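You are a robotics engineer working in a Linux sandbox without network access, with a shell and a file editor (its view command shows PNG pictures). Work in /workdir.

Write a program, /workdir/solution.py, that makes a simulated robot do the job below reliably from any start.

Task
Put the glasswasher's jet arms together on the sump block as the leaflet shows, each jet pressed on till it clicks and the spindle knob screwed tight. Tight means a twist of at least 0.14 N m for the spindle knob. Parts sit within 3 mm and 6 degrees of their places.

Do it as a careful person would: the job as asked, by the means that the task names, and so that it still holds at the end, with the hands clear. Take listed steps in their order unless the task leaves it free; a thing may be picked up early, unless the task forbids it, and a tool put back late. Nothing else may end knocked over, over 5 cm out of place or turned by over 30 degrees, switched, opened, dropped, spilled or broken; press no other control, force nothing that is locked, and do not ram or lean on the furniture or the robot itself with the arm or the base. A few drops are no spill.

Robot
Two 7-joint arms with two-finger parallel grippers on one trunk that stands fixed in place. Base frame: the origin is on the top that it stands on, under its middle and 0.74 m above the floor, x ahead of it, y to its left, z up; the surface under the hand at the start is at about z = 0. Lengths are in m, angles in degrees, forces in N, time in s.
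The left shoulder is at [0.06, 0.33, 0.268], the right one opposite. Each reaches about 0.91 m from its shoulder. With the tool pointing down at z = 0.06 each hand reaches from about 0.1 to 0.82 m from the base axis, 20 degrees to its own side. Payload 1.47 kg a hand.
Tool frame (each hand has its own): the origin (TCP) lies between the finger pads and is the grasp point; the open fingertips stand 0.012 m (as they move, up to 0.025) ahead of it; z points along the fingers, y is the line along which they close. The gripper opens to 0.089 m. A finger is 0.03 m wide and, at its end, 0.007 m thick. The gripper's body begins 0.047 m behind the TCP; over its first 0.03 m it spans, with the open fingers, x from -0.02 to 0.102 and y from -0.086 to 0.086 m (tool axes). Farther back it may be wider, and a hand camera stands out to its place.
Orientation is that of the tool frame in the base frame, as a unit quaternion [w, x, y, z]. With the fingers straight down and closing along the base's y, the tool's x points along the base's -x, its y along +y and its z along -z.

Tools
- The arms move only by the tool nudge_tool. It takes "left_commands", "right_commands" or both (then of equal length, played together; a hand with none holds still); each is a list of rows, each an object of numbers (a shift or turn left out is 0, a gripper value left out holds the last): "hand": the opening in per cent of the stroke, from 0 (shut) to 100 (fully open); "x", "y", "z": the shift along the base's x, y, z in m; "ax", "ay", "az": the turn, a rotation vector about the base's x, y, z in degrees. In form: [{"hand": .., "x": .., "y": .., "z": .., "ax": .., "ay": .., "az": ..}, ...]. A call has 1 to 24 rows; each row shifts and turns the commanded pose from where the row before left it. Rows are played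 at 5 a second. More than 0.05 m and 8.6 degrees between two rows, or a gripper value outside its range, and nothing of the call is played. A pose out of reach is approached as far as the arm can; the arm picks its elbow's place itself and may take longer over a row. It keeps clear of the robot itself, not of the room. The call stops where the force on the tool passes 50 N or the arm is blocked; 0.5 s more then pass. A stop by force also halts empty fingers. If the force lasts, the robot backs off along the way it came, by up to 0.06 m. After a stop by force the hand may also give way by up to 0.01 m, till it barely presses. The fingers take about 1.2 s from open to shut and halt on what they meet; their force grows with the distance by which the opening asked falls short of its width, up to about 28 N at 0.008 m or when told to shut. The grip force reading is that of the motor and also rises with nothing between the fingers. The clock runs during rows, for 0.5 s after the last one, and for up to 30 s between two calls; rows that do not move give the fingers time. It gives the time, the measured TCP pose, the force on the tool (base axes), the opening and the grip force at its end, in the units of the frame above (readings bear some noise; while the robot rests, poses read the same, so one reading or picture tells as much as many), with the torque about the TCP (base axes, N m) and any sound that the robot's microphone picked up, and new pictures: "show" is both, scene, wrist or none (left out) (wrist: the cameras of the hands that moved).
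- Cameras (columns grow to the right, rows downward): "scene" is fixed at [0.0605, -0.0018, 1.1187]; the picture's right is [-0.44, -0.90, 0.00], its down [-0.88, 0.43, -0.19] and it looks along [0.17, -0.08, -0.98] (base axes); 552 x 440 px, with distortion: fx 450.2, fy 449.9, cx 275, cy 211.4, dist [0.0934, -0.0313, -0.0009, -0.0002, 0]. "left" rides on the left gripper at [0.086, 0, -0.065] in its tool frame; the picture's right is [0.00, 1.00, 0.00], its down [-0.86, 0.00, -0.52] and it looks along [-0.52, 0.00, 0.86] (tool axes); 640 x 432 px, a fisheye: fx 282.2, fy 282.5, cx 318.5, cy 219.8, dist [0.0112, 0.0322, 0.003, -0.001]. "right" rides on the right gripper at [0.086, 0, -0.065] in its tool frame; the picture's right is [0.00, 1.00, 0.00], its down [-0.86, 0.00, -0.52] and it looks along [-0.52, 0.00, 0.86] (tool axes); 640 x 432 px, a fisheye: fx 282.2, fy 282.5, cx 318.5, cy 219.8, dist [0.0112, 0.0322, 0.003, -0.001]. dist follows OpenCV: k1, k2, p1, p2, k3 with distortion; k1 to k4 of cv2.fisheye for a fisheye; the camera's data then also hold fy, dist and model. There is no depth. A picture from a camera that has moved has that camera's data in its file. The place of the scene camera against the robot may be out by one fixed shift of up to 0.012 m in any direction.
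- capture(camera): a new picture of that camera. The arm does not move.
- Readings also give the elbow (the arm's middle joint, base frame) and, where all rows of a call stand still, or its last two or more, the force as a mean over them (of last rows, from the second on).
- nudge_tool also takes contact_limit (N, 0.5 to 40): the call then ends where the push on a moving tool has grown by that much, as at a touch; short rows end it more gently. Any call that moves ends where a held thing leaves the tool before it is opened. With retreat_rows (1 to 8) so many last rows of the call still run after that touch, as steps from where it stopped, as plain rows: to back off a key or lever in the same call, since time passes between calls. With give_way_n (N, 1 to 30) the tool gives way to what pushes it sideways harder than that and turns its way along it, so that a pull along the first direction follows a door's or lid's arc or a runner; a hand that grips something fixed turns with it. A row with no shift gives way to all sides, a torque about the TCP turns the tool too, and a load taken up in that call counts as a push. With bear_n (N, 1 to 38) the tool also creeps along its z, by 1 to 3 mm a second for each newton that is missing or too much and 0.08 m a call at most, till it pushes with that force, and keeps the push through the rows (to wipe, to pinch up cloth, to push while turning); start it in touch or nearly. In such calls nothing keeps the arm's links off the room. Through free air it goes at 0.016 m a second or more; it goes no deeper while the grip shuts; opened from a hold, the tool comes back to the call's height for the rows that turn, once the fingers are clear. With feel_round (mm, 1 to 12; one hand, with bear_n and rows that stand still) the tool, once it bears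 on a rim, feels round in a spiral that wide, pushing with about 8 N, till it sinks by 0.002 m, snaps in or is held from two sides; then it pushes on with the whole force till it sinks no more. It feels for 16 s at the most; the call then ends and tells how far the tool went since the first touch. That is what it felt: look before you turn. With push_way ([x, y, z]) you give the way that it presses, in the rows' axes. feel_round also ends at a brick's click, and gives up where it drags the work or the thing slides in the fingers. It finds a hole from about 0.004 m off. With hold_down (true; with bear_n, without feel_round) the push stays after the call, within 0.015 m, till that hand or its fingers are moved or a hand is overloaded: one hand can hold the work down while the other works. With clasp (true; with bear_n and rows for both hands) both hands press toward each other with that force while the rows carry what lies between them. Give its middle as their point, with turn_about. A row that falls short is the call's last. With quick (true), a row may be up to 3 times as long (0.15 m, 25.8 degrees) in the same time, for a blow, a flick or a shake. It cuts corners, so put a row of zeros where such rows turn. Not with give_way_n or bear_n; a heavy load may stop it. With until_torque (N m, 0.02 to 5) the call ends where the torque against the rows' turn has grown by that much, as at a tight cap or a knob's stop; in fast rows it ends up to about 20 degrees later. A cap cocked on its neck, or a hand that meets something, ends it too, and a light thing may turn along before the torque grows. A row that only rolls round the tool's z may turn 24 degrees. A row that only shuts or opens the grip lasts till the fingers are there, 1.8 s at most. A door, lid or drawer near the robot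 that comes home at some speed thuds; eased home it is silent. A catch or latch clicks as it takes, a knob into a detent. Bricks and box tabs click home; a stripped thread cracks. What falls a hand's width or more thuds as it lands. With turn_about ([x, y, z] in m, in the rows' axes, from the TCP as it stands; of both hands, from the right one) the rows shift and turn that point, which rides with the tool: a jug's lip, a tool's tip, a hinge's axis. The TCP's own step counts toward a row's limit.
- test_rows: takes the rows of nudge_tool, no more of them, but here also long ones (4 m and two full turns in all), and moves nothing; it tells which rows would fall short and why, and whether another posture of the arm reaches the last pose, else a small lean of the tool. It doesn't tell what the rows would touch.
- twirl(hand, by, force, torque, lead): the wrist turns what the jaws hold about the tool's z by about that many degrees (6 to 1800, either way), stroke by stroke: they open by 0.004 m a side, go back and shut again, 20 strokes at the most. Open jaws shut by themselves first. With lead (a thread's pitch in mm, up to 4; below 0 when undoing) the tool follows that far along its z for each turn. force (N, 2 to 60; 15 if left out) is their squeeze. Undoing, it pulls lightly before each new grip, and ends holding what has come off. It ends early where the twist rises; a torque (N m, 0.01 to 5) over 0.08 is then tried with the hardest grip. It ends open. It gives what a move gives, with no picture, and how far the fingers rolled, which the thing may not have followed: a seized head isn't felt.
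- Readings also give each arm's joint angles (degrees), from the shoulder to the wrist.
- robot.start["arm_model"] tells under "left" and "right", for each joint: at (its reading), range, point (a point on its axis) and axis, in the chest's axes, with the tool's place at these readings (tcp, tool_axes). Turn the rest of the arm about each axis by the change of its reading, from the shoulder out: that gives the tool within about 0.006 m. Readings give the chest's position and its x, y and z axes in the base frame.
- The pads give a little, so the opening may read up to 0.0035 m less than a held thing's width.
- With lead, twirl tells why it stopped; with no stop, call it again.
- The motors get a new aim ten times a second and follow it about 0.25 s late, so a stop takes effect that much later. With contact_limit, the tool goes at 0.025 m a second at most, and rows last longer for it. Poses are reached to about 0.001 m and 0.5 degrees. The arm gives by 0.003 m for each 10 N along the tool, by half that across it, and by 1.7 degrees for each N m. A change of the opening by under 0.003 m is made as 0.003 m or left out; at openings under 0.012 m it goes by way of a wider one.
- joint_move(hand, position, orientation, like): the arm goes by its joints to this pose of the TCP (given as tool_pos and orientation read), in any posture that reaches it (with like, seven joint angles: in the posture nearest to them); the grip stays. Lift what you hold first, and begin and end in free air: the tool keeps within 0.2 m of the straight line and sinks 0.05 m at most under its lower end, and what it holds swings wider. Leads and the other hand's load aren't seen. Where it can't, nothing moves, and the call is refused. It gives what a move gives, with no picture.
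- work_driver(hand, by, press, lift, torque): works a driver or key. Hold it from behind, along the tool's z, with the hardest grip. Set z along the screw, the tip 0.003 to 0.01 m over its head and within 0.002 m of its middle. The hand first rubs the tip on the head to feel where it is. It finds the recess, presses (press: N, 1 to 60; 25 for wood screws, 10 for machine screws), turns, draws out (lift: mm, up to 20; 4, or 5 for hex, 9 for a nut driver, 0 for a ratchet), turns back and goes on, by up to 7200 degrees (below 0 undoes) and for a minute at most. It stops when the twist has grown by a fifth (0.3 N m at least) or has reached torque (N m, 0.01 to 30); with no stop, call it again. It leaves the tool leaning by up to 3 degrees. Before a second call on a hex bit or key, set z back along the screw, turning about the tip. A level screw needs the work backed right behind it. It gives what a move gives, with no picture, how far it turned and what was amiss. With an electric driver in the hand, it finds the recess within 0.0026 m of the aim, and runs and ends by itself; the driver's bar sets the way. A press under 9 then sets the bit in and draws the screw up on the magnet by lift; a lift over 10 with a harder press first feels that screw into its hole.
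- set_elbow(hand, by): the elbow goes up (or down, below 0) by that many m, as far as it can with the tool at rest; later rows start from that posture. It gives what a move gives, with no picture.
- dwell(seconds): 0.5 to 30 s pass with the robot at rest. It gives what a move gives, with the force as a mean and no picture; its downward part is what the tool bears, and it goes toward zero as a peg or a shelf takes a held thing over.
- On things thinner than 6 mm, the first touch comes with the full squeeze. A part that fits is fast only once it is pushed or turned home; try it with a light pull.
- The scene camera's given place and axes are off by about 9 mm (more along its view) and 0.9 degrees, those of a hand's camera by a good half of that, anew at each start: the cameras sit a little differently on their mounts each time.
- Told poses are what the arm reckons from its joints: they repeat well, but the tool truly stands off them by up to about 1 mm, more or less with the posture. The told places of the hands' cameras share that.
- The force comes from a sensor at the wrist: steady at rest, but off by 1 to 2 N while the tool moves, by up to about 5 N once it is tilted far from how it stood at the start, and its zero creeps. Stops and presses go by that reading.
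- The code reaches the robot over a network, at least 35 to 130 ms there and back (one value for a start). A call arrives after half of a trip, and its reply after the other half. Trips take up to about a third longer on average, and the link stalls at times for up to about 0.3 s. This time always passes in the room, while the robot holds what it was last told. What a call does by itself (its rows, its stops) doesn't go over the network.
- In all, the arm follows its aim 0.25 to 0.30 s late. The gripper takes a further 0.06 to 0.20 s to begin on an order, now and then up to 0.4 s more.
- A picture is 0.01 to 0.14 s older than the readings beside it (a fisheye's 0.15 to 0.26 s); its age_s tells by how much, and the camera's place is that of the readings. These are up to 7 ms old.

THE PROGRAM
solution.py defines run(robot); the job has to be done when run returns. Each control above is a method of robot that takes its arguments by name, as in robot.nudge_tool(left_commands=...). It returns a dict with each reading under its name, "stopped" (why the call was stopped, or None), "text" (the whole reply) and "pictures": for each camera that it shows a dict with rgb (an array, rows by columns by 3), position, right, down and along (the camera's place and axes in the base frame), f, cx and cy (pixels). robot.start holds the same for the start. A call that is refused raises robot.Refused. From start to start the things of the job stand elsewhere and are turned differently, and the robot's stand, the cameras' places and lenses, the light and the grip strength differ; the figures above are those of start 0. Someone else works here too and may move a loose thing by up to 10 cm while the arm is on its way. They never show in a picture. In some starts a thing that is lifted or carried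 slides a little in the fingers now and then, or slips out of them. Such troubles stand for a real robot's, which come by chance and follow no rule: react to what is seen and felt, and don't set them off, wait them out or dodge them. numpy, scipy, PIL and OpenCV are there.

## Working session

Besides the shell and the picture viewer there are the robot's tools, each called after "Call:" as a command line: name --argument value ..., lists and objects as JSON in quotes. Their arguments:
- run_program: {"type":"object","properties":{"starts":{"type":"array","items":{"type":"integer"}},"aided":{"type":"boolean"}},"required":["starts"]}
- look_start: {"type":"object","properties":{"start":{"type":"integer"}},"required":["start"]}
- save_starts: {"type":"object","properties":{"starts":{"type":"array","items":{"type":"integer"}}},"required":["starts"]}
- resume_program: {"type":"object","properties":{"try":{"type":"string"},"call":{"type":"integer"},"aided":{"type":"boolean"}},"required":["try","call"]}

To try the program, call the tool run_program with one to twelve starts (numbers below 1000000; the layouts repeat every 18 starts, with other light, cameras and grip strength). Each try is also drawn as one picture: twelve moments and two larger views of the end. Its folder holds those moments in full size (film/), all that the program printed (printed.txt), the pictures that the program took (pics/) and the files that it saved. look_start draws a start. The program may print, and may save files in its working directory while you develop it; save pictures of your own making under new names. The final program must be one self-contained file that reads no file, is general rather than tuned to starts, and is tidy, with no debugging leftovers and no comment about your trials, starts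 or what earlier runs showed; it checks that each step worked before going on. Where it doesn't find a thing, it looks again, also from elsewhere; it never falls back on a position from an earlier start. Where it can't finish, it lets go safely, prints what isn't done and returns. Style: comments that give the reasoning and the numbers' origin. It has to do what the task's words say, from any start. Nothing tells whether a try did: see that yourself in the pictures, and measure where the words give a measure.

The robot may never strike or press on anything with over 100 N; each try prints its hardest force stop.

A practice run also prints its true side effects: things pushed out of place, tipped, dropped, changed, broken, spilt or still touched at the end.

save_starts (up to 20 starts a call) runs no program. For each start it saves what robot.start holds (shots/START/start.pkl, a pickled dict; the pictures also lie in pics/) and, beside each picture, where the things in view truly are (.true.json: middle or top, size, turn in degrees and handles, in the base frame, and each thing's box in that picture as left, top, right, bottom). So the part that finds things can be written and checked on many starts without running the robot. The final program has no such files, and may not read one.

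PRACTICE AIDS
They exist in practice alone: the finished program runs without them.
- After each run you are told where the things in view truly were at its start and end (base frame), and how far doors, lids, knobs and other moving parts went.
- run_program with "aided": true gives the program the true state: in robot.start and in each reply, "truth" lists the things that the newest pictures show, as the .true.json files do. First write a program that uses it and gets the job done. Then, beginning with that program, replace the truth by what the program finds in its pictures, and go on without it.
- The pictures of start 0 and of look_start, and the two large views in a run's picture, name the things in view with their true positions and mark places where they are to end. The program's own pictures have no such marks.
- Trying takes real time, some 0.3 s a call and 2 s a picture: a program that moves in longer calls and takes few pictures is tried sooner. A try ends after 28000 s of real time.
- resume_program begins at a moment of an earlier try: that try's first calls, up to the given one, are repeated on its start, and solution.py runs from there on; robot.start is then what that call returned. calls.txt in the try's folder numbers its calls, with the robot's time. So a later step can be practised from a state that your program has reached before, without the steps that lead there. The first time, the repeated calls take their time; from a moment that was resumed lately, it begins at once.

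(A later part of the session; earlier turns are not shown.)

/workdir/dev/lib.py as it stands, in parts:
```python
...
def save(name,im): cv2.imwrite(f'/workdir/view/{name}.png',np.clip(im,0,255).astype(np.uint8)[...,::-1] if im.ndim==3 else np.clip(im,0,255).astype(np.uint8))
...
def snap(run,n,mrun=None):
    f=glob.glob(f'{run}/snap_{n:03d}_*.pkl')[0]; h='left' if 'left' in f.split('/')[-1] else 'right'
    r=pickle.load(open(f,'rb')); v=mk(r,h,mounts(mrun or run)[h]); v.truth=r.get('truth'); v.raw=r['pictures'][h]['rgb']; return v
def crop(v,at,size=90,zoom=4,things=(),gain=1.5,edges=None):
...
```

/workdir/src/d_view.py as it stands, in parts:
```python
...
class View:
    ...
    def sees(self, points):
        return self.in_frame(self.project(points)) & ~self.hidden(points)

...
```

```bash
cd /workdir && cat dev/seg.sh dev/tr.sh; W=200 dev/seg.sh 032_start105 66 82; echo ------; W=200 dev/seg.sh 032_start95 520 533
```

```text
#!/bin/bash
# seg.sh RUN A B : compact log between call numbers
awk -v a=$2 -v b=$3 '/^  #/{n=substr($1,2)+0} n>=a && n<=b' /workdir/runs/$1/log.txt | grep -v "rows': '1 '}" | grep -v ' capture ' | sed "s/nudge //; s/{'rows': //; s/'contact_limit'/cl/; s/'rows': //; s/'position': //; s/, / /g; s/'//g; s/}//g; s/ T\[[^]]*\]//; s/ t[0-9]* / /; s/  */ /g" | cut -c1-${W:-170}
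#!/bin/bash
# tr.sh PREFIX : troubles of each run, with the step they came in
cd /workdir/runs; for r in $1*; do echo "== $r $(tail -1 $r/log.txt)"; awk '/^STEP/{s=$2} /^  #/{n=$1} /^Trouble/{sub(/^Trouble: /,""); printf "  [%s %s] %s\n", s, n, $0} /^(Not done|Traceback)/{print "  " substr($0,1,70)}' $r/log.txt; done
 #66 joint r {[0.174 -0.575 0.33] -> [173.9 -574.8 330.1] F[0.0 -0.1 -0.1] w34.5 g0 
 #67 joint l {[0.402 0.194 0.326] -> [401.9 195.3 326.0] F[-0.4 0.1 0.1] w88.8 g0 
 #68 joint l {[0.165 -0.127 0.29] -> [166.2 -127.1 289.7] F[-0.2 0.3 0.0] w88.8 g0 
 #69 l 1 hand=69 -> [165.7 -127.1 289.9] F[0.0 0.3 0.0] w61.6 g0 
PICK filter left [ 0.135 -0.139 0. ] tilt 0 yaw -160 lean 8
 #71 l 5 x-25.7 y-9.4 z-194.9 -> [139.8 -136.9 94.4] F[-0.2 0.6 0.1] w61.6 g0 
FIT fit_loose filter d[-4. 3.5 0. ] r[0. 0. 0.] at [ 130.6 -135.2 0. ] yaw 0.0 worth 0.74 
FIT rate_by_outline filter d[-0.5 -0.2 0. ] r[0. 0. 0.] at [ 130.6 -135.3 0. ] yaw 0.0 worth 0.72 
FIT rate_by_outline filter d[-0.7 -0. 0. ] r[0. 0. 0.] at [ 158.4 -125.6 22.3] yaw -162.0 worth 0.36 
FIT rate_by_outline filter d[0.1 0.2 0. ] r[0. 0. 0.] at [ 95.1 -145.6 49.5] yaw 0.0 worth 0.26 
 #75 l 1 x-6 y+2.7 z-15.5 -> [133.4 -134.8 79.5] F[-0.1 0.2 0.2] w61.6 g0 
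 #76 l {cl: 5 1 x-3 y-1.1 z-22.5 -> [130.7 -135.4 56.7] F[0.0 0.6 0.1] w61.6 g0 
 #77 l 1 hand=0 -> [130.8 -135.3 56.8] F[0.1 0.7 0.2] w49.9 g27 
 #78 l 6 x+30.8 y+11.2 z+232.9 -> [161.7 -123.7 289.4] F[-0.5 0.3 -0.5] w49.7 g27 
 #79 joint l {[0.152 0.076 0.33] -> [151.7 73.7 329.7] F[-0.1 0.1 -0.5] w19.6 g2 stopped: the held thing left the tool {heard: thud
Trouble: the filter is no longer between the fingers.
 #80 joint l {[0.35 0.25 0.28] -> [349.8 250.7 279.8] F[0.0 0.4 0.2] w0.0 g22 
 #81 l 1 hand=100 -> [349.6 250.3 279.7] F[-0.1 0.3 -0.2] w88.3 g0 
------
 #520 joint l {[0.149 -0.129 0.29] -> [149.6 -129.1 290.0] F[0.2 0.7 -0.7] w43.2 g0 
 #521 l 1 hand=24 -> [149.6 -129.1 289.9] F[0.0 0.6 -0.5] w21.1 g0 
PICK red jet left [ 0.121 -0.163 0. ] tilt 0 yaw -130 lean 8
 #523 l 5 x-17.4 y-20.9 z-192.7 -> [131.8 -150.4 97.7] F[0.1 0.8 -0.8] w21.1 g0 
FIT fit_loose red jet d[-0.6 -0.3 0. ] r[0. 0. 0.] at [ 120.5 -163.4 0. ] yaw 0.0 worth 0.84 
FIT rate_by_outline red jet d[0.4 0.3 0. ] r[0. 0. 0.] at [ 120.5 -163.4 0. ] yaw 0.0 worth 0.86 
FIT rate_by_outline red jet d[-0.2 -0.5 0. ] r[0. 0. 0.] at [ 116.1 -168.3 7.8] yaw 48.0 worth 0.45 
FIT rate_by_outline red jet d[0.8 0.5 0. ] r[0. 0. 0.] at [ 125.5 -157.9 12.5] yaw -132.0 worth 0.68 
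FIT rate_by_outline red jet d[0.5 0.1 0. ] r[0. 0. 0.] at [ 123.3 -160.4 17.1] yaw 0.0 worth 0.64 
 #527 l 2 x-4.9 y-5.5 z-47.9 -> [126.9 -156.2 49.5] F[0.1 0.4 -0.2] w21.1 g0 
 #528 l {cl: 5 1 x-1.8 y-2.2 z-20.1 -> [125.8 -157.9 29.7] F[0.4 0.6 -0.6] w21.1 g0 
 #529 l 1 hand=0 -> [125.2 -157.6 29.6] F[0.2 0.4 -0.2] w15.8 g28 
 #530 l 7 x+23.5 y+28.2 z+260.7 -> [149.0 -129.3 289.7] F[0.4 0.4 -1.2] w15.8 g28 
 #531 joint l {[0.23 -0.168 0.29] -> [202.0 -156.1 290.8] F[1.3 1.0 -1.0] w0.0 g21 stopped: the held thing left the tool {heard: thud
Trouble: the red jet is no longer between the fingers.
 #532 joint l {[0.35 0.25 0.28] -> [350.1 250.4 279.7] F[-0.2 0.7 -0.8] w0.0 g21 
 #533 l 1 hand=100 -> [350.0 250.0 279.8] F[0.1 0.6 -0.7] w88.4 g0 
```

```bash
cd /workdir && cat dev/wrap.py dev/wrap2.py dev/st.py dev/blob.py; ls runs/032_start105 | head -30
```

```text
# ---- development wrapper: logs calls, keeps pictures with their poses
import sys as _sys, pickle as _pickle, time as _time, traceback as _tb
class _Proxy:
    def __init__(s, robot):
        s._r = robot; s.start = robot.start; s.Refused = robot.Refused; s.n = 0; s.last = robot.start; s.shots = 0; s.truth = None
    def __getattr__(s, name):
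        f = getattr(s._r, name)
        def call(**kw):
            s.n += 1
            h = kw.get('hand') or kw.get('camera') or ('left' if 'left_commands' in kw else 'right')
            short = {k: v for k, v in kw.items() if not k.endswith('commands') and k not in ('hand', 'orientation', 'camera', 'like')}
            if 'position' in short: short['position'] = np.round(short['position'], 3).tolist()
            rows = kw.get(h + '_commands')
            if rows is not None:
                tot = {k: round(sum(r.get(k, 0) for r in rows) * (1000 if len(k) == 1 else 1), 1) for k in ('x', 'y', 'z', 'ax', 'ay', 'az')}
                short['rows'] = '%d %s' % (len(rows), ' '.join('%s%+g' % kv for kv in tot.items() if kv[1])) + ''.join(' hand=%.0f' % r['hand'] for r in rows if 'hand' in r)
            try: r = f(**kw)
            except s.Refused as e:
                print('  #%d %s %s %s REFUSED %s' % (s.n, name, h, short, e)); raise
            if name == 'capture':
                d = {k: v for k, v in s.last.items() if k not in ('pictures', 'arm_model')}; d['pictures'] = r['pictures']; d['truth'] = s.truth = r.get('truth')
                _pickle.dump(d, open('snap_%03d_%s.pkl' % (s.n, h), 'wb')); print('  #%d capture %s' % (s.n, h))
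            elif name == 'test_rows':
                if 'fall short' in r['text']: print('  #%d test_rows %s %s: %s' % (s.n, h, short, r['text'][:300]))
            else:
                s.last = r
                extra = {k: v for k, v in r.items() if not k.startswith(('left_', 'right_', 'chest', 'left joints', 'right joints', 'stopped', 'head')) and k not in ('text', 'pictures', 'time_s', 'stopped', 'truth', 'taken')}
                print('  #%d %s %s %s -> %s F%s T%s w%.1f g%.0f t%.0f %s %s' % (s.n, name.split('_')[0], h[0], short, np.round(np.array(r[h + '_tool_pos']) * 1000, 1).tolist(), r[h + '_contact_force'], np.round(r[h + '_torque'], 2).tolist(), r[h + '_width'] * 1000, r[h + '_grasp_force'], r['time_s'], (r['stopped'] or '').split('; the commanded')[0].replace('the force on the tool changed by as much as was asked', 'TOUCH').replace('stopped in row', 'row').replace(' (left hand)', '').replace(' (right hand)', ''), extra or ''))
                if VERBOSE and (name in ('twirl',) or 'feel_round' in kw or 'bear_n' in kw): print('     TEXT', [l for l in r['text'].split('\n') if not l.startswith(('head', 'left_', 'right_', 'chest', 'time_s', 'left joints', 'right joints'))])
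            _sys.stdout.flush()
            return r
        return call
VERBOSE = False
_inner = run
def run(robot):
    np.set_printoptions(suppress=True, linewidth=200)
    out = _sys.stdout; _sys.stdout = open('log.txt', 'w'); t0 = _time.process_time()
    try: _inner(_Proxy(robot))
    except SystemError: pass
    except Exception:
        _tb.print_exc(file=_sys.stdout); print('CRASH', _tb.format_exc()[-250:], file=out)
    print('cpu %.0f' % (_time.process_time() - t0)); _sys.stdout.flush(); _sys.stdout = out


def _enc(t):
    if isinstance(t, Thing): return ('THING', getattr(t.kind, 'name', t.kind), t.pos, t.rot)
    if isinstance(t, (Round, JetArm)): return ('KIND', t.name)
    if isinstance(t, (list, tuple)): return type(t)(_enc(x) for x in t)
    if isinstance(t, dict): return {k: _enc(v) for k, v in t.items()}
    return t
def _dec(t):
    K = {k.name: k for k in ROUND_KINDS + (WASH_ARM, RINSE_ARM)}
    if isinstance(t, tuple) and len(t) == 4 and isinstance(t[0], str) and t[0] == 'THING': return Thing(K.get(t[1], t[1]), t[2], t[3])
    if isinstance(t, tuple) and len(t) == 3 and isinstance(t[0], str): return Thing(K.get(t[0], t[0]), t[1], t[2])
    if isinstance(t, tuple) and len(t) == 2 and isinstance(t[0], str) and t[0] == 'KIND': return K[t[1]]
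    if isinstance(t, (list, tuple)): return type(t)(_dec(x) for x in t)
    if isinstance(t, dict): return {k: _dec(v) for k, v in t.items()}
    return t
def save_state(job, tag):
    d = dict(job.__dict__); d.pop('robot', None); d['hands'] = [(h.mount, h.load) for h in job.hands]
    _pickle.dump(_enc(d), open('state_%s.pkl' % tag, 'wb')); print('STATE', tag, 'after call', job.hands[0].robot.n)
def load_state(job, blob):
    d = _dec(_pickle.loads(blob))
    for h, (m, l) in zip(job.hands, d.pop('hands')):
        h.mount, h.load = m, l; print('mount', h.side, np.round(m * ([1e3] * 3 + [57.3] * 3), 2))
    job.__dict__.update(d)


# ---- development hooks: log every fit, keep the state after each step
_fit_thing = fit_thing
def fit_thing(views, thing, spread, search=(), axes=np.eye(3), edges=edges_of):
    new, worth = _fit_thing(views, thing, spread, search, axes, edges)
    who = _sys._getframe(1).f_code.co_name
    if who not in ('<listcomp>', 'find_block', 'find_jet_arm'):
        extra = ''
        if who == 'check_load' and search: who = 'rival'
        if 0:
            fr, w2 = _fit_thing(views, thing, (0.003, 0.0004, 0.003, 0, 4, spread[5]), (), axes, edges)
            v = views[0]; l = fr.seen_from(v.tool_pos, v.tool_rot)
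            extra = 'free %s tilt %.1f w%.2f' % ((l.pos * 1e3).round(1), Rotation.from_matrix(thing.rot.T @ fr.rot).as_rotvec(degrees=True)[1], w2)
        print('FIT %s %s d%s r%s at %s yaw %.1f worth %.2f %s' % (who, getattr(thing.kind, 'name', thing.kind), (((new.pos - thing.pos) @ axes) * 1e3).round(1), Rotation.from_matrix(thing.rot.T @ new.rot).as_rotvec(degrees=True).round(1), (new.pos * 1e3).round(1), new.yaw, worth, extra))
    return new, worth
_calibrate = calibrate
def calibrate(views):
    m = _calibrate(views); print('CAL', np.round(m * ([1e3] * 3 + [57.3] * 3), 2)); return m
def _save(job, tag):
    sc = job.scene; ix = lambda s: STEPS.index(s)
    d = {k: v for k, v in sc.__dict__.items() if k not in ('hands', 'done', 'turned', 'fixed', 'parked', 'barred', 'clicked')}
    d['fixed'] = sc.fixed.astype(np.float32); d['done'] = [ix(s) for s in sc.done]; d['turned'] = {ix(s): v for s, v in sc.turned.items()}; d['hands'] = [(h.mount, h.load) for h in job.hands]
    _pickle.dump(_enc(d), open('state_%s.pkl' % tag, 'wb')); print('STATE', tag, 'after call', job.hands[0].robot.n, 'time', job.hands[0].robot.last['time_s'])
    for h in job.hands:
        if tag == 'sv': print('mount', h.side, np.round(h.mount * ([1e3] * 3 + [57.3] * 3), 3))
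def _load(job, blob):
    d = _dec(_pickle.loads(blob)); sc = job.scene
    for h, (m, l) in zip(job.hands, d.pop('hands')):
        h.mount, h.load = m, l; print('mount', h.side, np.round(m * ([1e3] * 3 + [57.3] * 3), 3))
    sc.done = [STEPS[i] for i in d.pop('done')]; sc.turned = {STEPS[i]: v for i, v in d.pop('turned').items()}; d['fixed'] = d['fixed'].astype(float)
    sc.__dict__.update(d); f = sc.fixed[sc.fixed[:, 3] == 0]; sc.fixed = np.vstack([fixtures(job.hands, (f[:, 0].max(), f[:, 1].min(), f[:, 1].max())), surface(sc.leaflet)]); sc.parked = {h: parking(h, sc.fixed) for h in job.hands}; sc.clicked = [s for s in sc.done if s.arm]
def _hook(name, after=None, before=None):
    f = getattr(Job, name)
    def g(self, *a, **k):
        if before: before(self, *a)
        r = f(self, *a, **k)
        if after: after(self, *a)
        return r
    g.__name__ = name; setattr(Job, name, g)
def _surveyed(job):
    sc = job.scene
    print('SURVEY', '; '.join('%s %s%s' % (getattr(t.kind, 'name', t.kind), (t.pos[:2] * 1e3).round().astype(int), '' if isinstance(t.kind, Round) and t.rot[2, 2] > .9 else ' %.0f' % t.yaw) for t in [sc.block, sc.leaflet] + sc.loose), 'MISSING', [k.name for k in sc.missing()])
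    if not hasattr(job, '_sv'): job._sv = 1; _save(job, 'sv')
    if globals().get('STOP_AT') == 'sv': raise SystemError('stop')
def _stepped(job, step):
    _save(job, str(STEPS.index(step)))
    if globals().get('STOP_AT') == STEPS.index(step): raise SystemError('stop')
_hook('survey', _surveyed)
_hook('fit', _stepped, lambda job, step: print('STEP', STEPS.index(step), step.kind.name, step.x))
_hook('square', None, lambda job, step: print('STEP square', step.kind.name))
_hook('set_down', lambda job, hand, *a: print('LEFT AT', job.scene.loose[-1].pos.round(3), round(job.scene.loose[-1].tilt)), lambda job, hand, lean, *a: print('SETDOWN', hand.load.kind.name, lean))
_hook('tamp', None, lambda job, step: print('TAMP'))
_hook('pick', None, lambda job, part, way: print('PICK', part.kind.name, way.hand.side, part.pos.round(3), 'tilt %.0f yaw %.0f lean %.0f' % (part.tilt, yaw_of(way.rot), lean_of(way.rot))))
_init = Job.__init__
def _init2(self, robot):
    if 'BLOB' in globals(): robot.start.setdefault('arm_model', ARM_MODEL)
    _init(self, robot)
    if 'BLOB' in globals(): _load(self, BLOB); self._sv = 1
Job.__init__ = _init2
VERBOSE = True
exec(open('/workdir/dev/lib.py').read())
src=open('/workdir/dev/wrap.py').read(); import pickle as _pickle
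exec(src[src.index('def _enc'):src.index('def save_state')])
class R: pass
def scene_of(run,tag='sv'):
    s=int(re.search(r'start(\d+)',run)[1]); r=R(); r.start=pickle.load(open(f'/workdir/shots/{s%18}/start.pkl','rb'))
    job=Job(r); d=_dec(pickle.load(open(f'/workdir/runs/{run}/state_{tag}.pkl','rb'))); sc=job.scene
    for h,(m,l) in zip(job.hands,d.pop('hands')): h.mount,h.load=m,l
    sc.done=[STEPS[i] for i in d.pop('done')]; sc.turned={STEPS[i]:v for i,v in d.pop('turned').items()}; d['fixed']=d['fixed'].astype(float); sc.__dict__.update(d); f=sc.fixed[sc.fixed[:,3]==0]; sc.fixed=np.vstack([fixtures(job.hands,(f[:,0].max(),f[:,1].min(),f[:,1].max())),surface(sc.leaflet)]); sc.parked={h:parking(h,sc.fixed) for h in job.hands}
    return job,s
np.set_printoptions(suppress=True,linewidth=200)
# blob.py RUN TAG: writes dev/_blob.py with that state and the arm model; prints the call to resume from
import sys,pickle,re
run,tag=sys.argv[1:3]; s=int(re.search(r'start(\d+)',run)[1])
st=pickle.load(open(f'/workdir/shots/{s%18}/start.pkl','rb'))
open('/workdir/dev/_blob.py','w').write('BLOB = %r\nARM_MODEL = %r\n'%(open(f'/workdir/runs/{run}/state_{tag}.pkl','rb').read(),st['arm_model']))
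log=open(f'/workdir/runs/{run}/log.txt').read(); t=float(re.search(r'STATE %s after call \d+ time ([\d.]+)'%tag,log)[1])
calls=[c.split() for c in open(f'/workdir/runs/{run}/calls.txt').read().strip().split('\n')]
print('resume at',[c for c in calls if abs(float(c[1])-t)<0.35])
calls.txt
film
film.png
log.txt
pics
printed.txt
snap_005_left.pkl
snap_009_left.pkl
snap_013_left.pkl
snap_017_left.pkl
snap_021_left.pkl
snap_026_right.pkl
snap_030_right.pkl
snap_034_right.pkl
snap_038_right.pkl
snap_045_right.pkl
snap_054_right.pkl
snap_057_right.pkl
snap_063_right.pkl
snap_073_left.pkl
snap_083_left.pkl
snap_087_left.pkl
snap_091_left.pkl
snap_095_left.pkl
snap_099_left.pkl
snap_105_right.pkl
snap_109_right.pkl
snap_113_right.pkl
snap_117_right.pkl
snap_122_left.pkl
```

```bash
cd /workdir && cat dev/lib.py | head -40; cat dev/t_map.py; grep SURVEY runs/032_start95/log.txt | tail -2 | cut -c1-400;  grep SURVEY runs/032_start105/log.txt | sed -n 2p | cut -c1-500; ls runs/032_start95 | grep snap_5[3-7]
```

```text
import glob,pickle,time,json,sys
for f in sorted(glob.glob('/workdir/src/*.py')): exec(compile(open(f).read(),f,'exec'))
def mk(r,h,mount=np.zeros(6)):
    q=r[h+'_orientation']; return View(r['pictures'][h],np.array(r[h+'_tool_pos']),Rotation.from_quat([*q[1:],q[0]]).as_matrix(),r[h+'_width'],mount)
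def survey_views(run,verbose=False):
    out=[]
    for h in ('left','right'):
        vs=[mk(pickle.load(open(f,'rb')),h) for f in sorted(glob.glob(f'{run}/snap*_{h}_sv.pkl'))]
        m,q=calibrate(vs)
        if verbose: print(run,h,np.round(m*([1e3]*3+[57.3]*3),2),round(q,2))
        for v in vs: v.set_mount(m)
        out+=vs
    return out
def truth(start):
    seen={}
    for c in ['scene','left','right']:
        for th in json.load(open(f'/workdir/shots/{start%18}/pics/000_{c}.true.json'))['things']: seen[(th['name'],tuple(th['centre']))]=th
    return list(seen.values())
def save(name,im): cv2.imwrite(f'/workdir/view/{name}.png',np.clip(im,0,255).astype(np.uint8)[...,::-1] if im.ndim==3 else np.clip(im,0,255).astype(np.uint8))
import re
def mounts(run):
    out={}
    for l in open(run+'/log.txt'):
        m=re.match(r'mount (\w+) \[(.*)\]',l)
        if m: out[m[1]]=np.array(m[2].split(),float)/([1e3]*3+[57.3]*3)
    return out
def snap(run,n,mrun=None):
    f=glob.glob(f'{run}/snap_{n:03d}_*.pkl')[0]; h='left' if 'left' in f.split('/')[-1] else 'right'
    r=pickle.load(open(f,'rb')); v=mk(r,h,mounts(mrun or run)[h]); v.truth=r.get('truth'); v.raw=r['pictures'][h]['rgb']; return v
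def crop(v,at,size=90,zoom=4,things=(),gain=1.5,edges=None):
    u,w=v.project(np.array(at,float)).astype(int); pad=cv2.copyMakeBorder(v.raw,300,300,300,300,cv2.BORDER_CONSTANT)
    sx,sy=(size,size) if np.isscalar(size) else size
    im=pad[w+300-sy:w+300+sy,u+300-sx:u+300+sx].astype(np.float32)
    im=(255*np.clip(im*gain/255,0,1)**0.8).astype(np.uint8); im=cv2.resize(im,None,fx=zoom,fy=zoom,interpolation=cv2.INTER_CUBIC)
    for t in things:
        e=t.carry((edges or edges_of)(t,v))[:,0]; e=e[v.sees(e)]
        for p in v.project(e): cv2.circle(im,(int(((p[0]-u+sx+0.5)*zoom-0.5)*4),int(((p[1]-w+sy+0.5)*zoom-0.5)*4)),4,(255,0,255),-1,cv2.LINE_AA,2)
    return im
exec(open('/workdir/dev/st.py').read())
job,s=scene_of('030_start78'); sc=job.scene; print(sc.block.pos, [ (t.kind.name,t.pos[:2].round(3)) for t in sc.loose if t.kind is RED_JET])
sc.loose=[]; sc.block=standing('block',(0.45,-0.6,0),0)
for y in np.arange(0.30,-0.47,-0.03):
    row=''
    for x in np.arange(-0.04,0.25,0.02):
        p=standing(RED_JET,(x,y,0)); 
        if clearance(sc.fixed-[0,0,0,0.01],p.pos,pointing_down(0),[(0,0,0,0,0.01)])<0.012: row+='   #'; continue
        r=next(((h.side[0].upper(),l) for l in LEANS for h in job.hands if any(sc.ways_to_pick(p,h,l))),None)
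        row+='   .' if r is None else '%4s'%('%s%d'%r)
    print('%5.2f'%y,row,flush=True)
SURVEY block [ 324 -168] -90; leaflet [489 -54] 0; spindle knob [ 197 -403]; slip ring [109 122]; red jet [ 129 -367] MISSING []
SURVEY block [ 324 -168] -90; leaflet [489 -54] 0; spindle knob [ 195 -401]; slip ring [109 122]; red jet [ 128 -367] MISSING []
SURVEY block [ 275 -168] -90; leaflet [ 447 -141] 2; wash arm [440 308] -251; rinse arm [147  88] -256; spindle knob [ 296 -531]; blue jet [413  92]; spacer [ 172 -287]; blue jet [362  59]; blue jet [312 -22]; blue jet [251  17]; blue jet [257 192]; slip ring [305  43]; slip ring [293 122]; blue jet [ 162 -205]; red jet [ 375 -202]; red jet [ 216 -341]; filter [27 -4] 40 MISSING []
snap_535_left.pkl
snap_539_left.pkl
snap_543_left.pkl
snap_547_left.pkl
snap_551_left.pkl
snap_557_right.pkl
snap_561_right.pkl
snap_565_right.pkl
snap_569_right.pkl
snap_574_left.pkl
snap_578_left.pkl
```

```bash
cd /workdir && cat src/f_find.py
```

```text
# ------------------------------------------------------------------------------ finding things

# Plans of the bench cover what the hands can reach, in cells of 3 mm.
CELL = 0.003
PLAN = np.moveaxis(np.mgrid[-0.06:0.84:CELL, -0.99:0.90:CELL], 0, -1)


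def plan_of(views, z, colours):
    """The named colours on the level z as seen from above, nearer cameras counting for more."""
    points = np.dstack([PLAN, np.full(PLAN.shape[:2], z)])
    sums, total = np.zeros((len(colours),) + PLAN.shape[:2], np.float32), 1e-6
    for view in views:
        pixels = view.project(points)
        weight = (view.sample(pixels, view.open_pixels()) * view.in_frame(pixels)
                  * (view.pos[2] / np.linalg.norm(points - view.pos, axis=-1)) ** 4)
        total = total + weight
        for layer, colour in zip(sums, colours):
            layer += weight * view.sample(pixels, colour_maps(view)[colour])
    return sums / total


def best_match(layers, pattern, radius, yaws):
    """Lays a pattern on a plan at every place and yaw; gives the best place, yaw and score.

    `pattern(x, y)` lists (layer, region, weight); the score is the weighted mean of the regions.
    """
    cells = int(radius / CELL)
    x, y = np.mgrid[-cells:cells + 1, -cells:cells + 1] * CELL
    best = (None, None, -1.0)
    for yaw in yaws:
        c, s = heading(yaw)[:2]
        score = sum(weight * cv2.filter2D(layers[layer], -1, (region / region.sum()).astype(np.float32),
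                                          borderType=cv2.BORDER_CONSTANT)
                    for layer, region, weight in pattern(c * x + s * y, c * y - s * x))
        cell = np.unravel_index(score.argmax(), score.shape)
        if score[cell] > best[2]:
            best = (vec(PLAN[cell], 0), yaw, float(score[cell]))
    return best


def closest(views, pos, count):
    return sorted(views, key=lambda view: not view.sees(pos[None])[0] or apart(view.pos, pos))[:count]


def fit_block(views, block, span):
    search = ((0, span, 0.002), (1, span, 0.002), (5, 3, 1)) if span else ()
    return fit_thing(closest(views, block.pos, 4), block, (0.003, 0.003, 0, 0, 0, 2), search)


def find_block(views):
    def pattern(x, y):
        out = np.maximum(np.abs(x) - BLOCK_HALF[0], np.abs(y) - BLOCK_HALF[1])
        return [(0, (out < 0) & (out > -0.02), 0.5), (1, (out > 0.004) & (out < 0.025), 0.5)]

    pos, yaw, score = best_match(plan_of(views, BLOCK_TOP, ("grey", "bench")), pattern, 0.16,
                                 range(0, 180, 3))
    if score < 0.6:
        return None
    # Only its two unlike wells tell the block's ends apart.
    fits = [fit_block(views, standing("block", pos, yaw + half_turn), 0.006) for half_turn in (0, 180)]
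    return max(fits, key=lambda fit: fit[1])[0]


def find_leaflet(views):
    """Its front foot: a pale strip with bench before it and on both sides."""
    def pattern(x, y):
        beside = np.abs(y) - LEAFLET_WIDTH / 2
        strip = (x > 0) & (x < 0.03)
        return [(0, strip & (beside < 0), 0.35), (1, (x < 0) & (x > -0.03) & (beside < 0), 0.35),
                (1, strip & (beside > 0) & (beside < 0.03), 0.3)]

    pos, yaw, score = best_match(plan_of(views, 0.002, ("grey", "bench")), pattern, 0.25,
                                 np.arange(-30, 31, 1.5))
    return standing("leaflet", pos, yaw) if score > 0.6 else None


def find_bench(views):
    """The bench top's far end and its two sides, where walls may stand."""
    top = plan_of(views, 0.0, ("bench",))[0] > 0.5
    rows = np.flatnonzero(top.sum(1) * CELL > 0.15)
    columns = np.flatnonzero(top.sum(0) * CELL > 0.15)
    return PLAN[rows[-1], 0, 0], PLAN[0, columns[0], 1], PLAN[0, columns[-1], 1]


def find_jet_arm(views, kind):
    def pattern(x, y):
        beside = np.abs(y) - np.interp(np.abs(x), (0, kind.reach), kind.half_widths)
        beyond = np.abs(x) - kind.reach
        return [(0, (beside < -0.002) & (beyond < 0), 0.4),
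                (1, (beside > 0.003) & (beside < 0.012) & (beyond < 0), 0.3),
                (2, (beside < -0.002) & (beyond > 0) & (beyond < CAP_LENGTH), 0.3)]

    layers = plan_of(views, kind.height - 0.002, ("grey", "bench", kind.colour))
    pos, yaw, score = best_match(layers, pattern, 0.15, range(0, 180, 2))
    if score < 0.62:
        return None
    return fit_thing(closest(views, pos, 3), standing(kind, pos, yaw), (0.003, 0.003, 0, 0, 0, 2),
                     ((0, 0.004, 0.002), (1, 0.004, 0.002), (5, 2, 1)))[0]


def coloured_rims(kind):
    """Points round the stretch of a part that has its colour: of the filter, only the collar."""
    profile = kind.profile[2:] if kind is FILTER else kind.profile
    return join(*(arc(radius / 1000, z / 1000, count=24)[:, 0] for radius, z in profile))


def likeness(view, thing):
    """How well a patch of the part's colour fills just the part's outline; None if out of sight."""
    rims = thing.carry(coloured_rims(thing.kind))
    if view.sees(rims).mean() < 0.9:
        return None
    pixels = view.project(rims)
    pad = 4 + int(0.006 * view.lens["f"] / np.linalg.norm(thing.pos - view.pos))
    corner = np.maximum(pixels.min(0).astype(int) - pad - 1, 0)
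    end = pixels.max(0).astype(int) + pad + 2
    window = np.s_[corner[1]:end[1], corner[0]:end[0]]
    colour, bench = (colour_maps(view)[name][window] for name in (thing.kind.colour, "bench"))

    def filled(outline):
        mask = np.zeros(colour.shape, np.uint8)
        corners = cv2.convexHull(np.round((outline - corner) * 16).astype(np.int32))
        return cv2.fillConvexPoly(mask, corners, 1, cv2.LINE_8, 4)

    inside = filled(pixels)
    away = cv2.distanceTransform(1 - inside, cv2.DIST_L2, 3)
    around = (away > 1.5) & (away <= pad)
    inside = cv2.erode(inside, np.ones((2, 2), np.uint8))
    if thing.kind in (RING, FILTER):
        inside &= 1 - filled(view.project(thing.carry(arc(thing.kind.bore, thing.kind.height)[:, 0])))
    if not inside.any() or not around.any():
        return None
    # The bench around it tells a real part from its drawing in the leaflet.
    return (colour[inside > 0].mean() * max(1 - 2.5 * colour[around].mean(), 0)
            * ramp(bench[around].mean(), 0.0, 0.35))


def poses_in(view, kind, tilts):
    """How parts of this kind would rest if the patches of their colour were such parts."""
    mask = (colour_maps(view)[kind.colour] * view.open_pixels() > 0.5).astype(np.uint8)
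    _, _, boxes, middles = cv2.connectedComponentsWithStats(mask)
    poses = [resting(kind, (0, 0), yaw, tilt) for tilt in tilts
             for yaw in (range(0, 360, 20) if tilt % 180 else (0,))]
    for part, (box, pixel) in product(poses, zip(boxes[1:], middles[1:])):
        way, middle = view.ray(pixel), part.carry(coloured_rims(kind)).mean(0)
        if way[2] < -0.3:
            distance = (middle[2] - view.pos[2]) / way[2]
            size = max(box[2:4]) * distance / view.lens["f"]
            if 1.2 * kind.radius < size < 1.5 * math.hypot(2 * kind.radius, kind.height):
                yield Thing(kind, part.pos + (view.pos + distance * way - middle) * (1, 1, 0), part.rot)


def find_round(views, kind, tilts, taken):
    """Parts of this kind on the bench with their scores, the best first, clear of `taken` things."""
    rated = []
    for part in (part for view in views for part in poses_in(view, kind, tilts)):
        if any(covers(other, part.middle) for other in taken):
            continue
        scores = [score for view in views if apart(view.pos, part.pos) < 1.8 * view.pos[2]
                  and (score := likeness(view, part)) is not None]
        if scores:
            # Other things hide a part from some sides, so the better half of the views decides.
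            rated.append((np.mean(sorted(scores)[len(scores) // 2:]), part))
    found = []
    for score, part in sorted(rated, key=lambda pair: -pair[0]):
        if score > 0.4 and all(apart(part.middle, other.middle) > 1.7 * kind.radius for _, other in found):
            found.append((score, part))
    return found


def patch_outline(view, part):
    """The outline, to a third of a pixel, of the patch of the part's colour that is nearest to it."""
    mask = (colour_maps(view)[part.kind.colour] * view.open_pixels()).astype(np.float32)
    mask = (cv2.resize(mask, None, fx=3, fy=3) > 0.5).astype(np.uint8)
    outlines = [(contour[:, 0] - 1) / 3 for contour in cv2.findContours(
        mask, cv2.RETR_EXTERNAL, cv2.CHAIN_APPROX_NONE)[0] if len(contour) > 150]
    return min(outlines, key=lambda pixels: np.linalg.norm(pixels.mean(0) - view.project(part.middle)),
               default=None)


def match_outline(view, outline, part):
    """Shifts a part onto an outline; gives how far they still differ (px) and the part so shifted.

    They are compared by how far each reaches in 36 directions. Blur may shrink a patch all round.
    """
    ways = unit(arc(1, 0)[:, 0, :2])
    for _ in range(2):
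        pixels = view.project(part.carry(coloured_rims(part.kind)))
        gaps = (outline @ ways.T).max(0) - (pixels @ ways.T).max(0)
        shift = 2 * gaps @ ways / len(ways)
        way = view.ray(view.project(part.middle) + shift)
        middle = view.pos + way * (part.middle[2] - view.pos[2]) / way[2]
        part = Thing(part.kind, part.pos + middle - part.middle, part.rot)
    return np.std(gaps - ways @ shift) + 0.1 * abs(gaps.mean() + 1), part


def socket_sign(view, part):
    """For a jet whose foot would face the camera, 1 if its dark socket shows and -1 if not; else 0."""
    if part.kind not in (BLUE_JET, RED_JET) or unit(part.local(view.pos))[2] > -0.5:
        return 0
    inner, outer = (view.sample(view.project(part.carry(arc(radius, 0)[:, 0]))).mean()
                    for radius in (0.002, 0.006))
    return 1 if inner < 0.8 * outer else -1


def rests(part, tilt, step):
    """The part at rest with this tilt and its middle where it is, turned every so many degrees."""
    for yaw in range(0, 360, step) if tilt % 180 else (part.yaw,):
        pose = resting(part.kind, part.middle, yaw, tilt)
        yield Thing(part.kind, pose.pos + (part.middle - pose.middle) * (1, 1, 0), pose.rot)


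def fit_loose(view, part):
    search = ((0, 0.009, 0.001), (1, 0.009, 0.001))
    if isinstance(part.kind, JetArm):
        search += ((5, 1.8, 0.6),)
    symmetric = isinstance(part.kind, Round) and not 10 < part.tilt < 170
    return fit_thing([view], part, (0.003, 0.003, 0, 0, 0, 0 if symmetric else 2), search)


def rate_by_edges(view, part):
    """Ways of resting as (rating, worth, part), for black parts, which merge with their shadows."""
    seen, worth = fit_loose(view, part)
    yield worth + 0.1, worth, seen
    for tilt in (0, *part.kind.tilts):
        for pose in rests(part, tilt, 15):
            seen, worth = fit_loose(view, pose)
            # Upside down the knob has the same outline; that its collar is found as well decides.
            yield worth + 0.25 * (tilt == 180), worth, seen


def rate_by_outline(view, part, outline):
    """Edges that are found speak for a way of resting, an outline that differs speaks against it."""
    seen, worth = fit_loose(view, part)
    fits = [(seen, worth, 0.1 - min(match_outline(view, outline, seen)[0], 1.2))]
    for tilt in (0, *part.kind.tilts):
        misfit, pose = min((match_outline(view, outline, pose) for pose in rests(part, tilt, 6)),
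                           key=lambda pair: pair[0])
        fits.append((*fit_thing([view], pose, (0.001, 0.001, 0, 0, 0, 0)), -min(misfit, 1.2)))
    return [(worth + bonus + 0.3 * socket_sign(view, seen), worth, seen)
            for seen, worth, bonus in fits if apart(seen.middle, part.middle) < 0.03]


def find_again(view, part):
    """A loose part as a close look shows it, however it rests, or None if it is not there."""
    if isinstance(part.kind, JetArm):
        seen, worth = fit_loose(view, part)
    else:
        outline = None if part.kind.colour == "black" else patch_outline(view, part)
        rated = rate_by_edges(view, part) if outline is None else rate_by_outline(view, part, outline)
        _, worth, seen = max(rated, key=lambda entry: entry[0], default=(0, 0, None))
    return seen if worth > 0.4 else None


def find_crescent(view, arm, x):
    """Shifts an arm along itself till a nipple's side, which is always in shade, is where it shows."""
    radius, foot = arm.kind.nipple_radius, vec(x, 0, arm.kind.height)
    facing = bearing(arm.local(view.pos) - foot)
    side = join(*(arc(radius, z, facing - 50, 100, 7) for z in np.linspace(0.001, 0.0045, 4)))
    beside = join(arc(radius + 0.0012, 0, facing - 90, 180, 14),
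                  arc(radius - 0.0012, NIPPLE_HEIGHT, facing - 70, 140, 10))
    shifts = np.arange(-0.004, 0.0041, 0.00025)[:, None] * vec(1, 0, 0)
    dark, light = (np.log(view.sample(view.project(arm.carry(foot + shifts[:, None] + edges[:, 0])))
                          + 10).mean((1, 2)) for edges in (side, beside))
    best = (light - dark).argmax()
    # The side is about 0.3 darker; a tenth of that may be no more than grain.
    return Thing(arm.kind, arm.carry(shifts[best]), arm.rot) if light[best] - dark[best] > 0.1 else arm


def covers(thing, pos):
    """Whether a place on the bench is taken up by that thing."""
    x, y, _ = thing.local(pos)
    if isinstance(thing.kind, Round):
        return apart(thing.middle, pos) < thing.kind.radius + apart(thing.middle, thing.pos) + 0.005
    if isinstance(thing.kind, JetArm):
        return abs(x) < thing.kind.reach + CAP_LENGTH + 0.008 and abs(y) < thing.kind.radius
    if thing.kind == "leaflet":
        return x > 0 and abs(y) < LEAFLET_WIDTH / 2 + 0.005
    return abs(x) < BLOCK_HALF[0] + 0.01 and abs(y) < BLOCK_HALF[1] + 0.01
```

```bash
cd /workdir && cat > dev/t_c9a.py <<'E'
exec(open('/workdir/dev/st.py').read())
ims=[]
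for run,at,ns in (('runs/032_start95',(0.128,-0.368,0.008),(547,551,565,569)),('runs/032_start105',(0.078,0.037,0.02),(91,95,99,117))):
    row=[]
    for n in ns:
        v=snap(run,n)
        print(run,n,v.sees(np.array([at])),[ (t['name'],t['centre'],t.get('tilt_deg'),t.get('turn_deg')) for t in (v.truth or []) if ('red' in t['name'] and 95==int(run[-2:])) or 'filter' in t['name']][:3])
        try: row.append(crop(v,at,60,3))
        except Exception as e: row.append(np.zeros((360,360,3),np.uint8))
    ims.append(np.hstack(row))
save('c9a',np.vstack(ims))
E
python dev/t_c9a.py; grep SURVEY runs/032_start105/log.txt | sed 's/.*filter/filter/'
```

```text
runs/032_start95 547 [ True] [('filter', [0.325, -0.236, 0.033], None, None), ('red jet', [0.425, -0.166, 0.14], None, None), ('red jet', [0.128, -0.368, 0.008], None, None)]
runs/032_start95 551 [ True] [('filter', [0.325, -0.236, 0.033], None, None), ('red jet', [0.425, -0.166, 0.14], None, None), ('red jet', [0.128, -0.368, 0.008], None, None)]
runs/032_start95 565 [ True] [('filter', [0.325, -0.236, 0.033], None, None), ('red jet', [0.425, -0.166, 0.14], None, None), ('red jet', [0.128, -0.368, 0.008], None, None)]
runs/032_start95 569 [ True] [('filter', [0.325, -0.236, 0.033], None, None), ('red jet', [0.425, -0.166, 0.14], None, None), ('red jet', [0.128, -0.368, 0.008], None, None)]
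runs/032_start105 91 [False] [('filter', [0.078, 0.037, 0.024], None, None)]
runs/032_start105 95 [ True] [('filter', [0.078, 0.037, 0.024], None, None)]
runs/032_start105 99 [ True] [('filter', [0.078, 0.037, 0.024], None, None)]
runs/032_start105 117 [ True] [('filter', [0.078, 0.037, 0.024], None, None)]
filter [ 135 -139]; red jet [ 216 -341] MISSING []
filter [27 -4] 40 MISSING []
filter [24 -3] 40 MISSING []
filter [24 -3] 40 MISSING []
filter [24 -3] 40 MISSING []
filter [27 -5] 40 MISSING []
```

View /workdir/view/c9a.png

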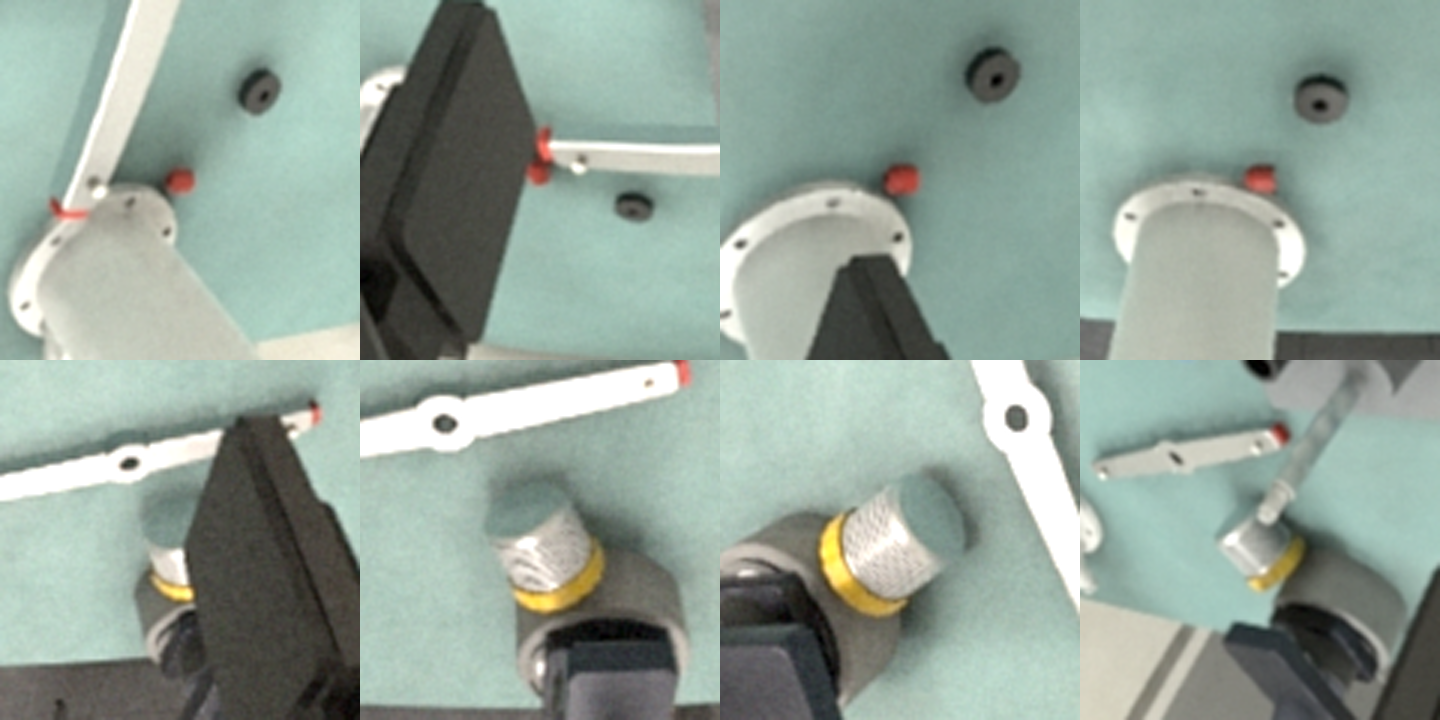

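```bash
cd /workdir && cat > dev/t_drops.py <<'E'
import glob,re
for f in sorted(glob.glob('/workdir/runs/0[23]*/log.txt')):
    L=open(f).read().split('\n')
    for i,l in enumerate(L):
        if l.startswith('Trouble') and 'no longer between' in l:
            name=re.search(r'the (.*) is no',l)[1]
            prev=next(x for x in L[:i][::-1] if x.startswith('  #'))
            at=re.search(r'-> (\[.*?\])',prev)[1]
            pk=next((j for j in range(i,0,-1) if L[j].startswith('PICK')),None)
            n=sum(1 for x in L[pk:i] if x.startswith('  #')) if pk else -1
            sv=next((x for x in L[i:] if x.startswith('SURVEY')),'')
            svs=[x for x in L[:i] if x.startswith('SURVEY')]
            old=re.findall(name+r' \[ *(-?\d+) +(-?\d+)\]',svs[-1]) if svs else []
            new=[m for m in re.findall(name+r' \[ *(-?\d+) +(-?\d+)\]( -?\d+)?',sv) if not any(abs(int(m[0])-int(o[0]))+abs(int(m[1])-int(o[1]))<8 for o in old)]
            print(f.split('/')[-2],name,prev.split()[1],at,'calls since pick',n,'->',new)
E
python dev/t_drops.py; sed -n '/^def colour_maps/,/^$/p;/^def colour_maps/,+40p' src/d_view.py | head -70
```

```text
024_start66 spacer nudge [432.9, -450.7, 79.3] calls since pick 8 -> [('511', '-401', '')]
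030_start70 wash arm nudge [421.9, 169.4, 157.9] calls since pick 7 -> []
030_start70 rinse arm nudge [163.8, 155.5, 289.7] calls since pick 7 -> [('312', '-374', ' -182')]
030_start72 red jet nudge [289.3, -411.7, 290.1] calls since pick 7 -> [('156', '-432', '')]
030_start74 wash arm joint [544.9, 144.5, 293.0] calls since pick 8 -> [('561', '198', ' 37')]
030_start74 wash arm joint [495.8, 13.7, 291.8] calls since pick 8 -> [('530', '39', ' 7')]
030_start76 wash arm nudge [439.7, 210.5, 177.6] calls since pick 7 -> []
030_start78 red jet nudge [232.4, -175.0, 289.5] calls since pick 7 -> [('51', '-234', '')]
031_start37 wash arm nudge [389.9, 124.7, 157.8] calls since pick 7 -> []
032_start101 rinse arm joint [372.0, 172.1, 315.1] calls since pick 8 -> [('383', '193', ' -248')]
032_start105 filter joint [151.7, 73.7, 329.7] calls since pick 8 -> [('27', '-4', ' 40')]
032_start95 red jet joint [202.0, -156.1, 290.8] calls since pick 8 -> [('128', '-366', '')]
```

```bash
cd /workdir && grep -h "test_rows" runs/03*/log.txt | cut -c1-420 | sed 's/^ *#[0-9]* //' | shuf -n 6 --random-source=solution.py; cat src/d_view.py | sed -n '/^def ramp/,/^def /p;/^def colour_maps/,/^def /p'; grep -n "def colour_maps" -A32 src/*.py | cut -d- -f3- | head -50; cat dev/x10.py | head -40; grep -n " 53[01] \|^53[0-9]" runs/032_start95/calls.txt | head; grep -n "STATE 12" runs/032_start95/log.txt
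```

```text
test_rows left {'rows': '1 x+0.2 y+11.5 z-169.8'}: left hand would fall short: row 1 (row 1: the arm would meet the other arm; short by 0.136 m and 0.0 degrees; another posture of the arm reaches the last pose)
test_rows left {'rows': '1 z-262.7'}: left hand would fall short: row 1 (row 1: the arm would meet the other arm; short by 0.219 m and 0.0 degrees; another posture of the arm reaches the last pose)
test_rows right {'rows': '1 x-80 y+67.2 z-258.3'}: right hand would fall short: row 1 (row 1: the arm would meet the other arm; short by 0.142 m and 0.0 degrees; another posture of the arm reaches the last pose)
test_rows left {'rows': '1 x-59.7 y-34.5 z-257.4'}: left hand would fall short: row 1 (row 1: the arm would meet the other arm; short by 0.18 m and 0.0 degrees; another posture of the arm reaches the last pose)
test_rows left {'rows': '1 x+0.7 y+11.1 z-170.1'}: left hand would fall short: row 1 (row 1: the arm would meet the other arm; short by 0.137 m and 0.0 degrees; another posture of the arm reaches the last pose)
test_rows right {'rows': '1 z-263.3'}: right hand would fall short: row 1 (row 1: the arm would meet the other arm; short by 0.221 m and 0.0 degrees; another posture of the arm reaches the last pose)
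src/e_shapes.py:110:def colour_maps(view):
    """For each colour, how much each pixel is of it (0 to 1).

    Colours are taken as log ratios to the bench's green in the same picture, which cancels
    exposure and colour cast. Against the bench, grey things come out 0.3 less green than red.
    """
    if view.colours is None:
        logs = np.log(view.rgb + 6)
        ahead = view.pos + view.rot[:, 2] * view.pos[2]
        spots = np.mgrid[-0.25:0.25:0.01, -0.25:0.25:0.01, 0:1].reshape(3, -1).T + ahead * (1, 1, 0)
        samples = view.sample(view.project(spots[view.sees(spots)]), logs)
        greenness = samples[:, 1] - samples[:, 0]
        bench = np.median(samples[greenness > np.percentile(greenness, 85) - 0.12], 0)
        red, green, blue = np.moveaxis(logs - bench, -1, 0)
        over_red, over_blue = green - red, green - blue
        grey = ramp(-over_red, 0.10, 0.20) * ramp(-over_red, -0.75, -0.55) * ramp(
            -np.abs(over_blue), -0.40, -0.25)
        mat = ramp(-np.abs(over_red), -0.20, -0.12) * ramp(-np.abs(over_blue), -0.22, -0.14)
        lit = (mat * ramp(green, -1.0, -0.75)).astype(np.float32)
        # Black plastic is glossy and mirrors the green, so it is told by being darker than the
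        # bench right around it.
        shade = green - cv2.blur(lit * green, (61, 61)) / (cv2.blur(lit, (61, 61)) + 0.02)
        dull = ramp(-np.abs(over_red + 0.1), -0.45, -0.30) * ramp(-np.abs(over_blue), -0.35, -0.22)
        view.colours = {
            "bench": lit,
            "grey": grey,
            "blue": ramp(-over_blue, 0.22, 0.42),
            "red": ramp(-over_red, 0.70, 1.00) * ramp(-over_blue, -0.75, -0.50),
            "yellow": ramp(over_blue, 0.45, 0.75) * ramp(-over_red, 0.20, 0.35),
            "green": ramp(over_blue, 0.18, 0.32) * ramp(over_red, 0.10, 0.25),
            "white": grey * ramp(green, 0.10, 0.30),
            "black": np.maximum(dull * ramp(-shade, 0.40, 0.60), grey * ramp(-shade, 0.15, 0.30))}
    return view.colours


def run(robot):
    job = Job(robot); sc = job.scene; job.survey()
    rng = np.random.default_rng(int(abs(sc.block.pos[:2]).sum() * 1e6))
    def grab(step):
        hand = job.fetch(step); job.check_load(hand, hand.look())
    for n in range(4):
        print('STEP', n)
        if not job.insist(grab, WASH): print('Not done: recover'); break
        if n == 3: break
        hand = next(h for h in job.hands if h.load)
        goal = vec(sc.block.pos[:2], 0.29); frac = rng.uniform(0.1, 1.0); start = hand.aim[0]
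        to = start + (goal - start) * frac; rows = hand.rows((to, turn('z', rng.uniform(-25, 25)) @ hand.aim[1]), step=0.049)
        rows = [dict(r) for r in rows]; rows[max(len(rows) - 3, 0)]['hand'] = 100
        hand.load = None; hand.aim = to, hand.aim[1]
        hand.play(rows); hand.play([{}] * 3); hand.aim = hand.pos, hand.rot
        print('DROPPED at', to.round(3)); job.survey()
        print('TRUTH', [(t['centre'], t['yaw'], t['tilt']) for t in robot.truth or [] if t['name'] == 'wash arm']); _save(job, 'drop%d' % n)
    job.retire()
530:530 595.0 s nudge_tool
531:531 596.6 s joint_move
532:532 600.6 s joint_move
533:533 602.6 s nudge_tool
534:534 603.4 s nudge_tool
535:535 603.4 s capture
536:536 605.7 s joint_move
537:537 606.4 s nudge_tool
538:538 607.2 s nudge_tool
539:539 607.3 s capture
684:STATE 12 after call 516 time 575.3
```

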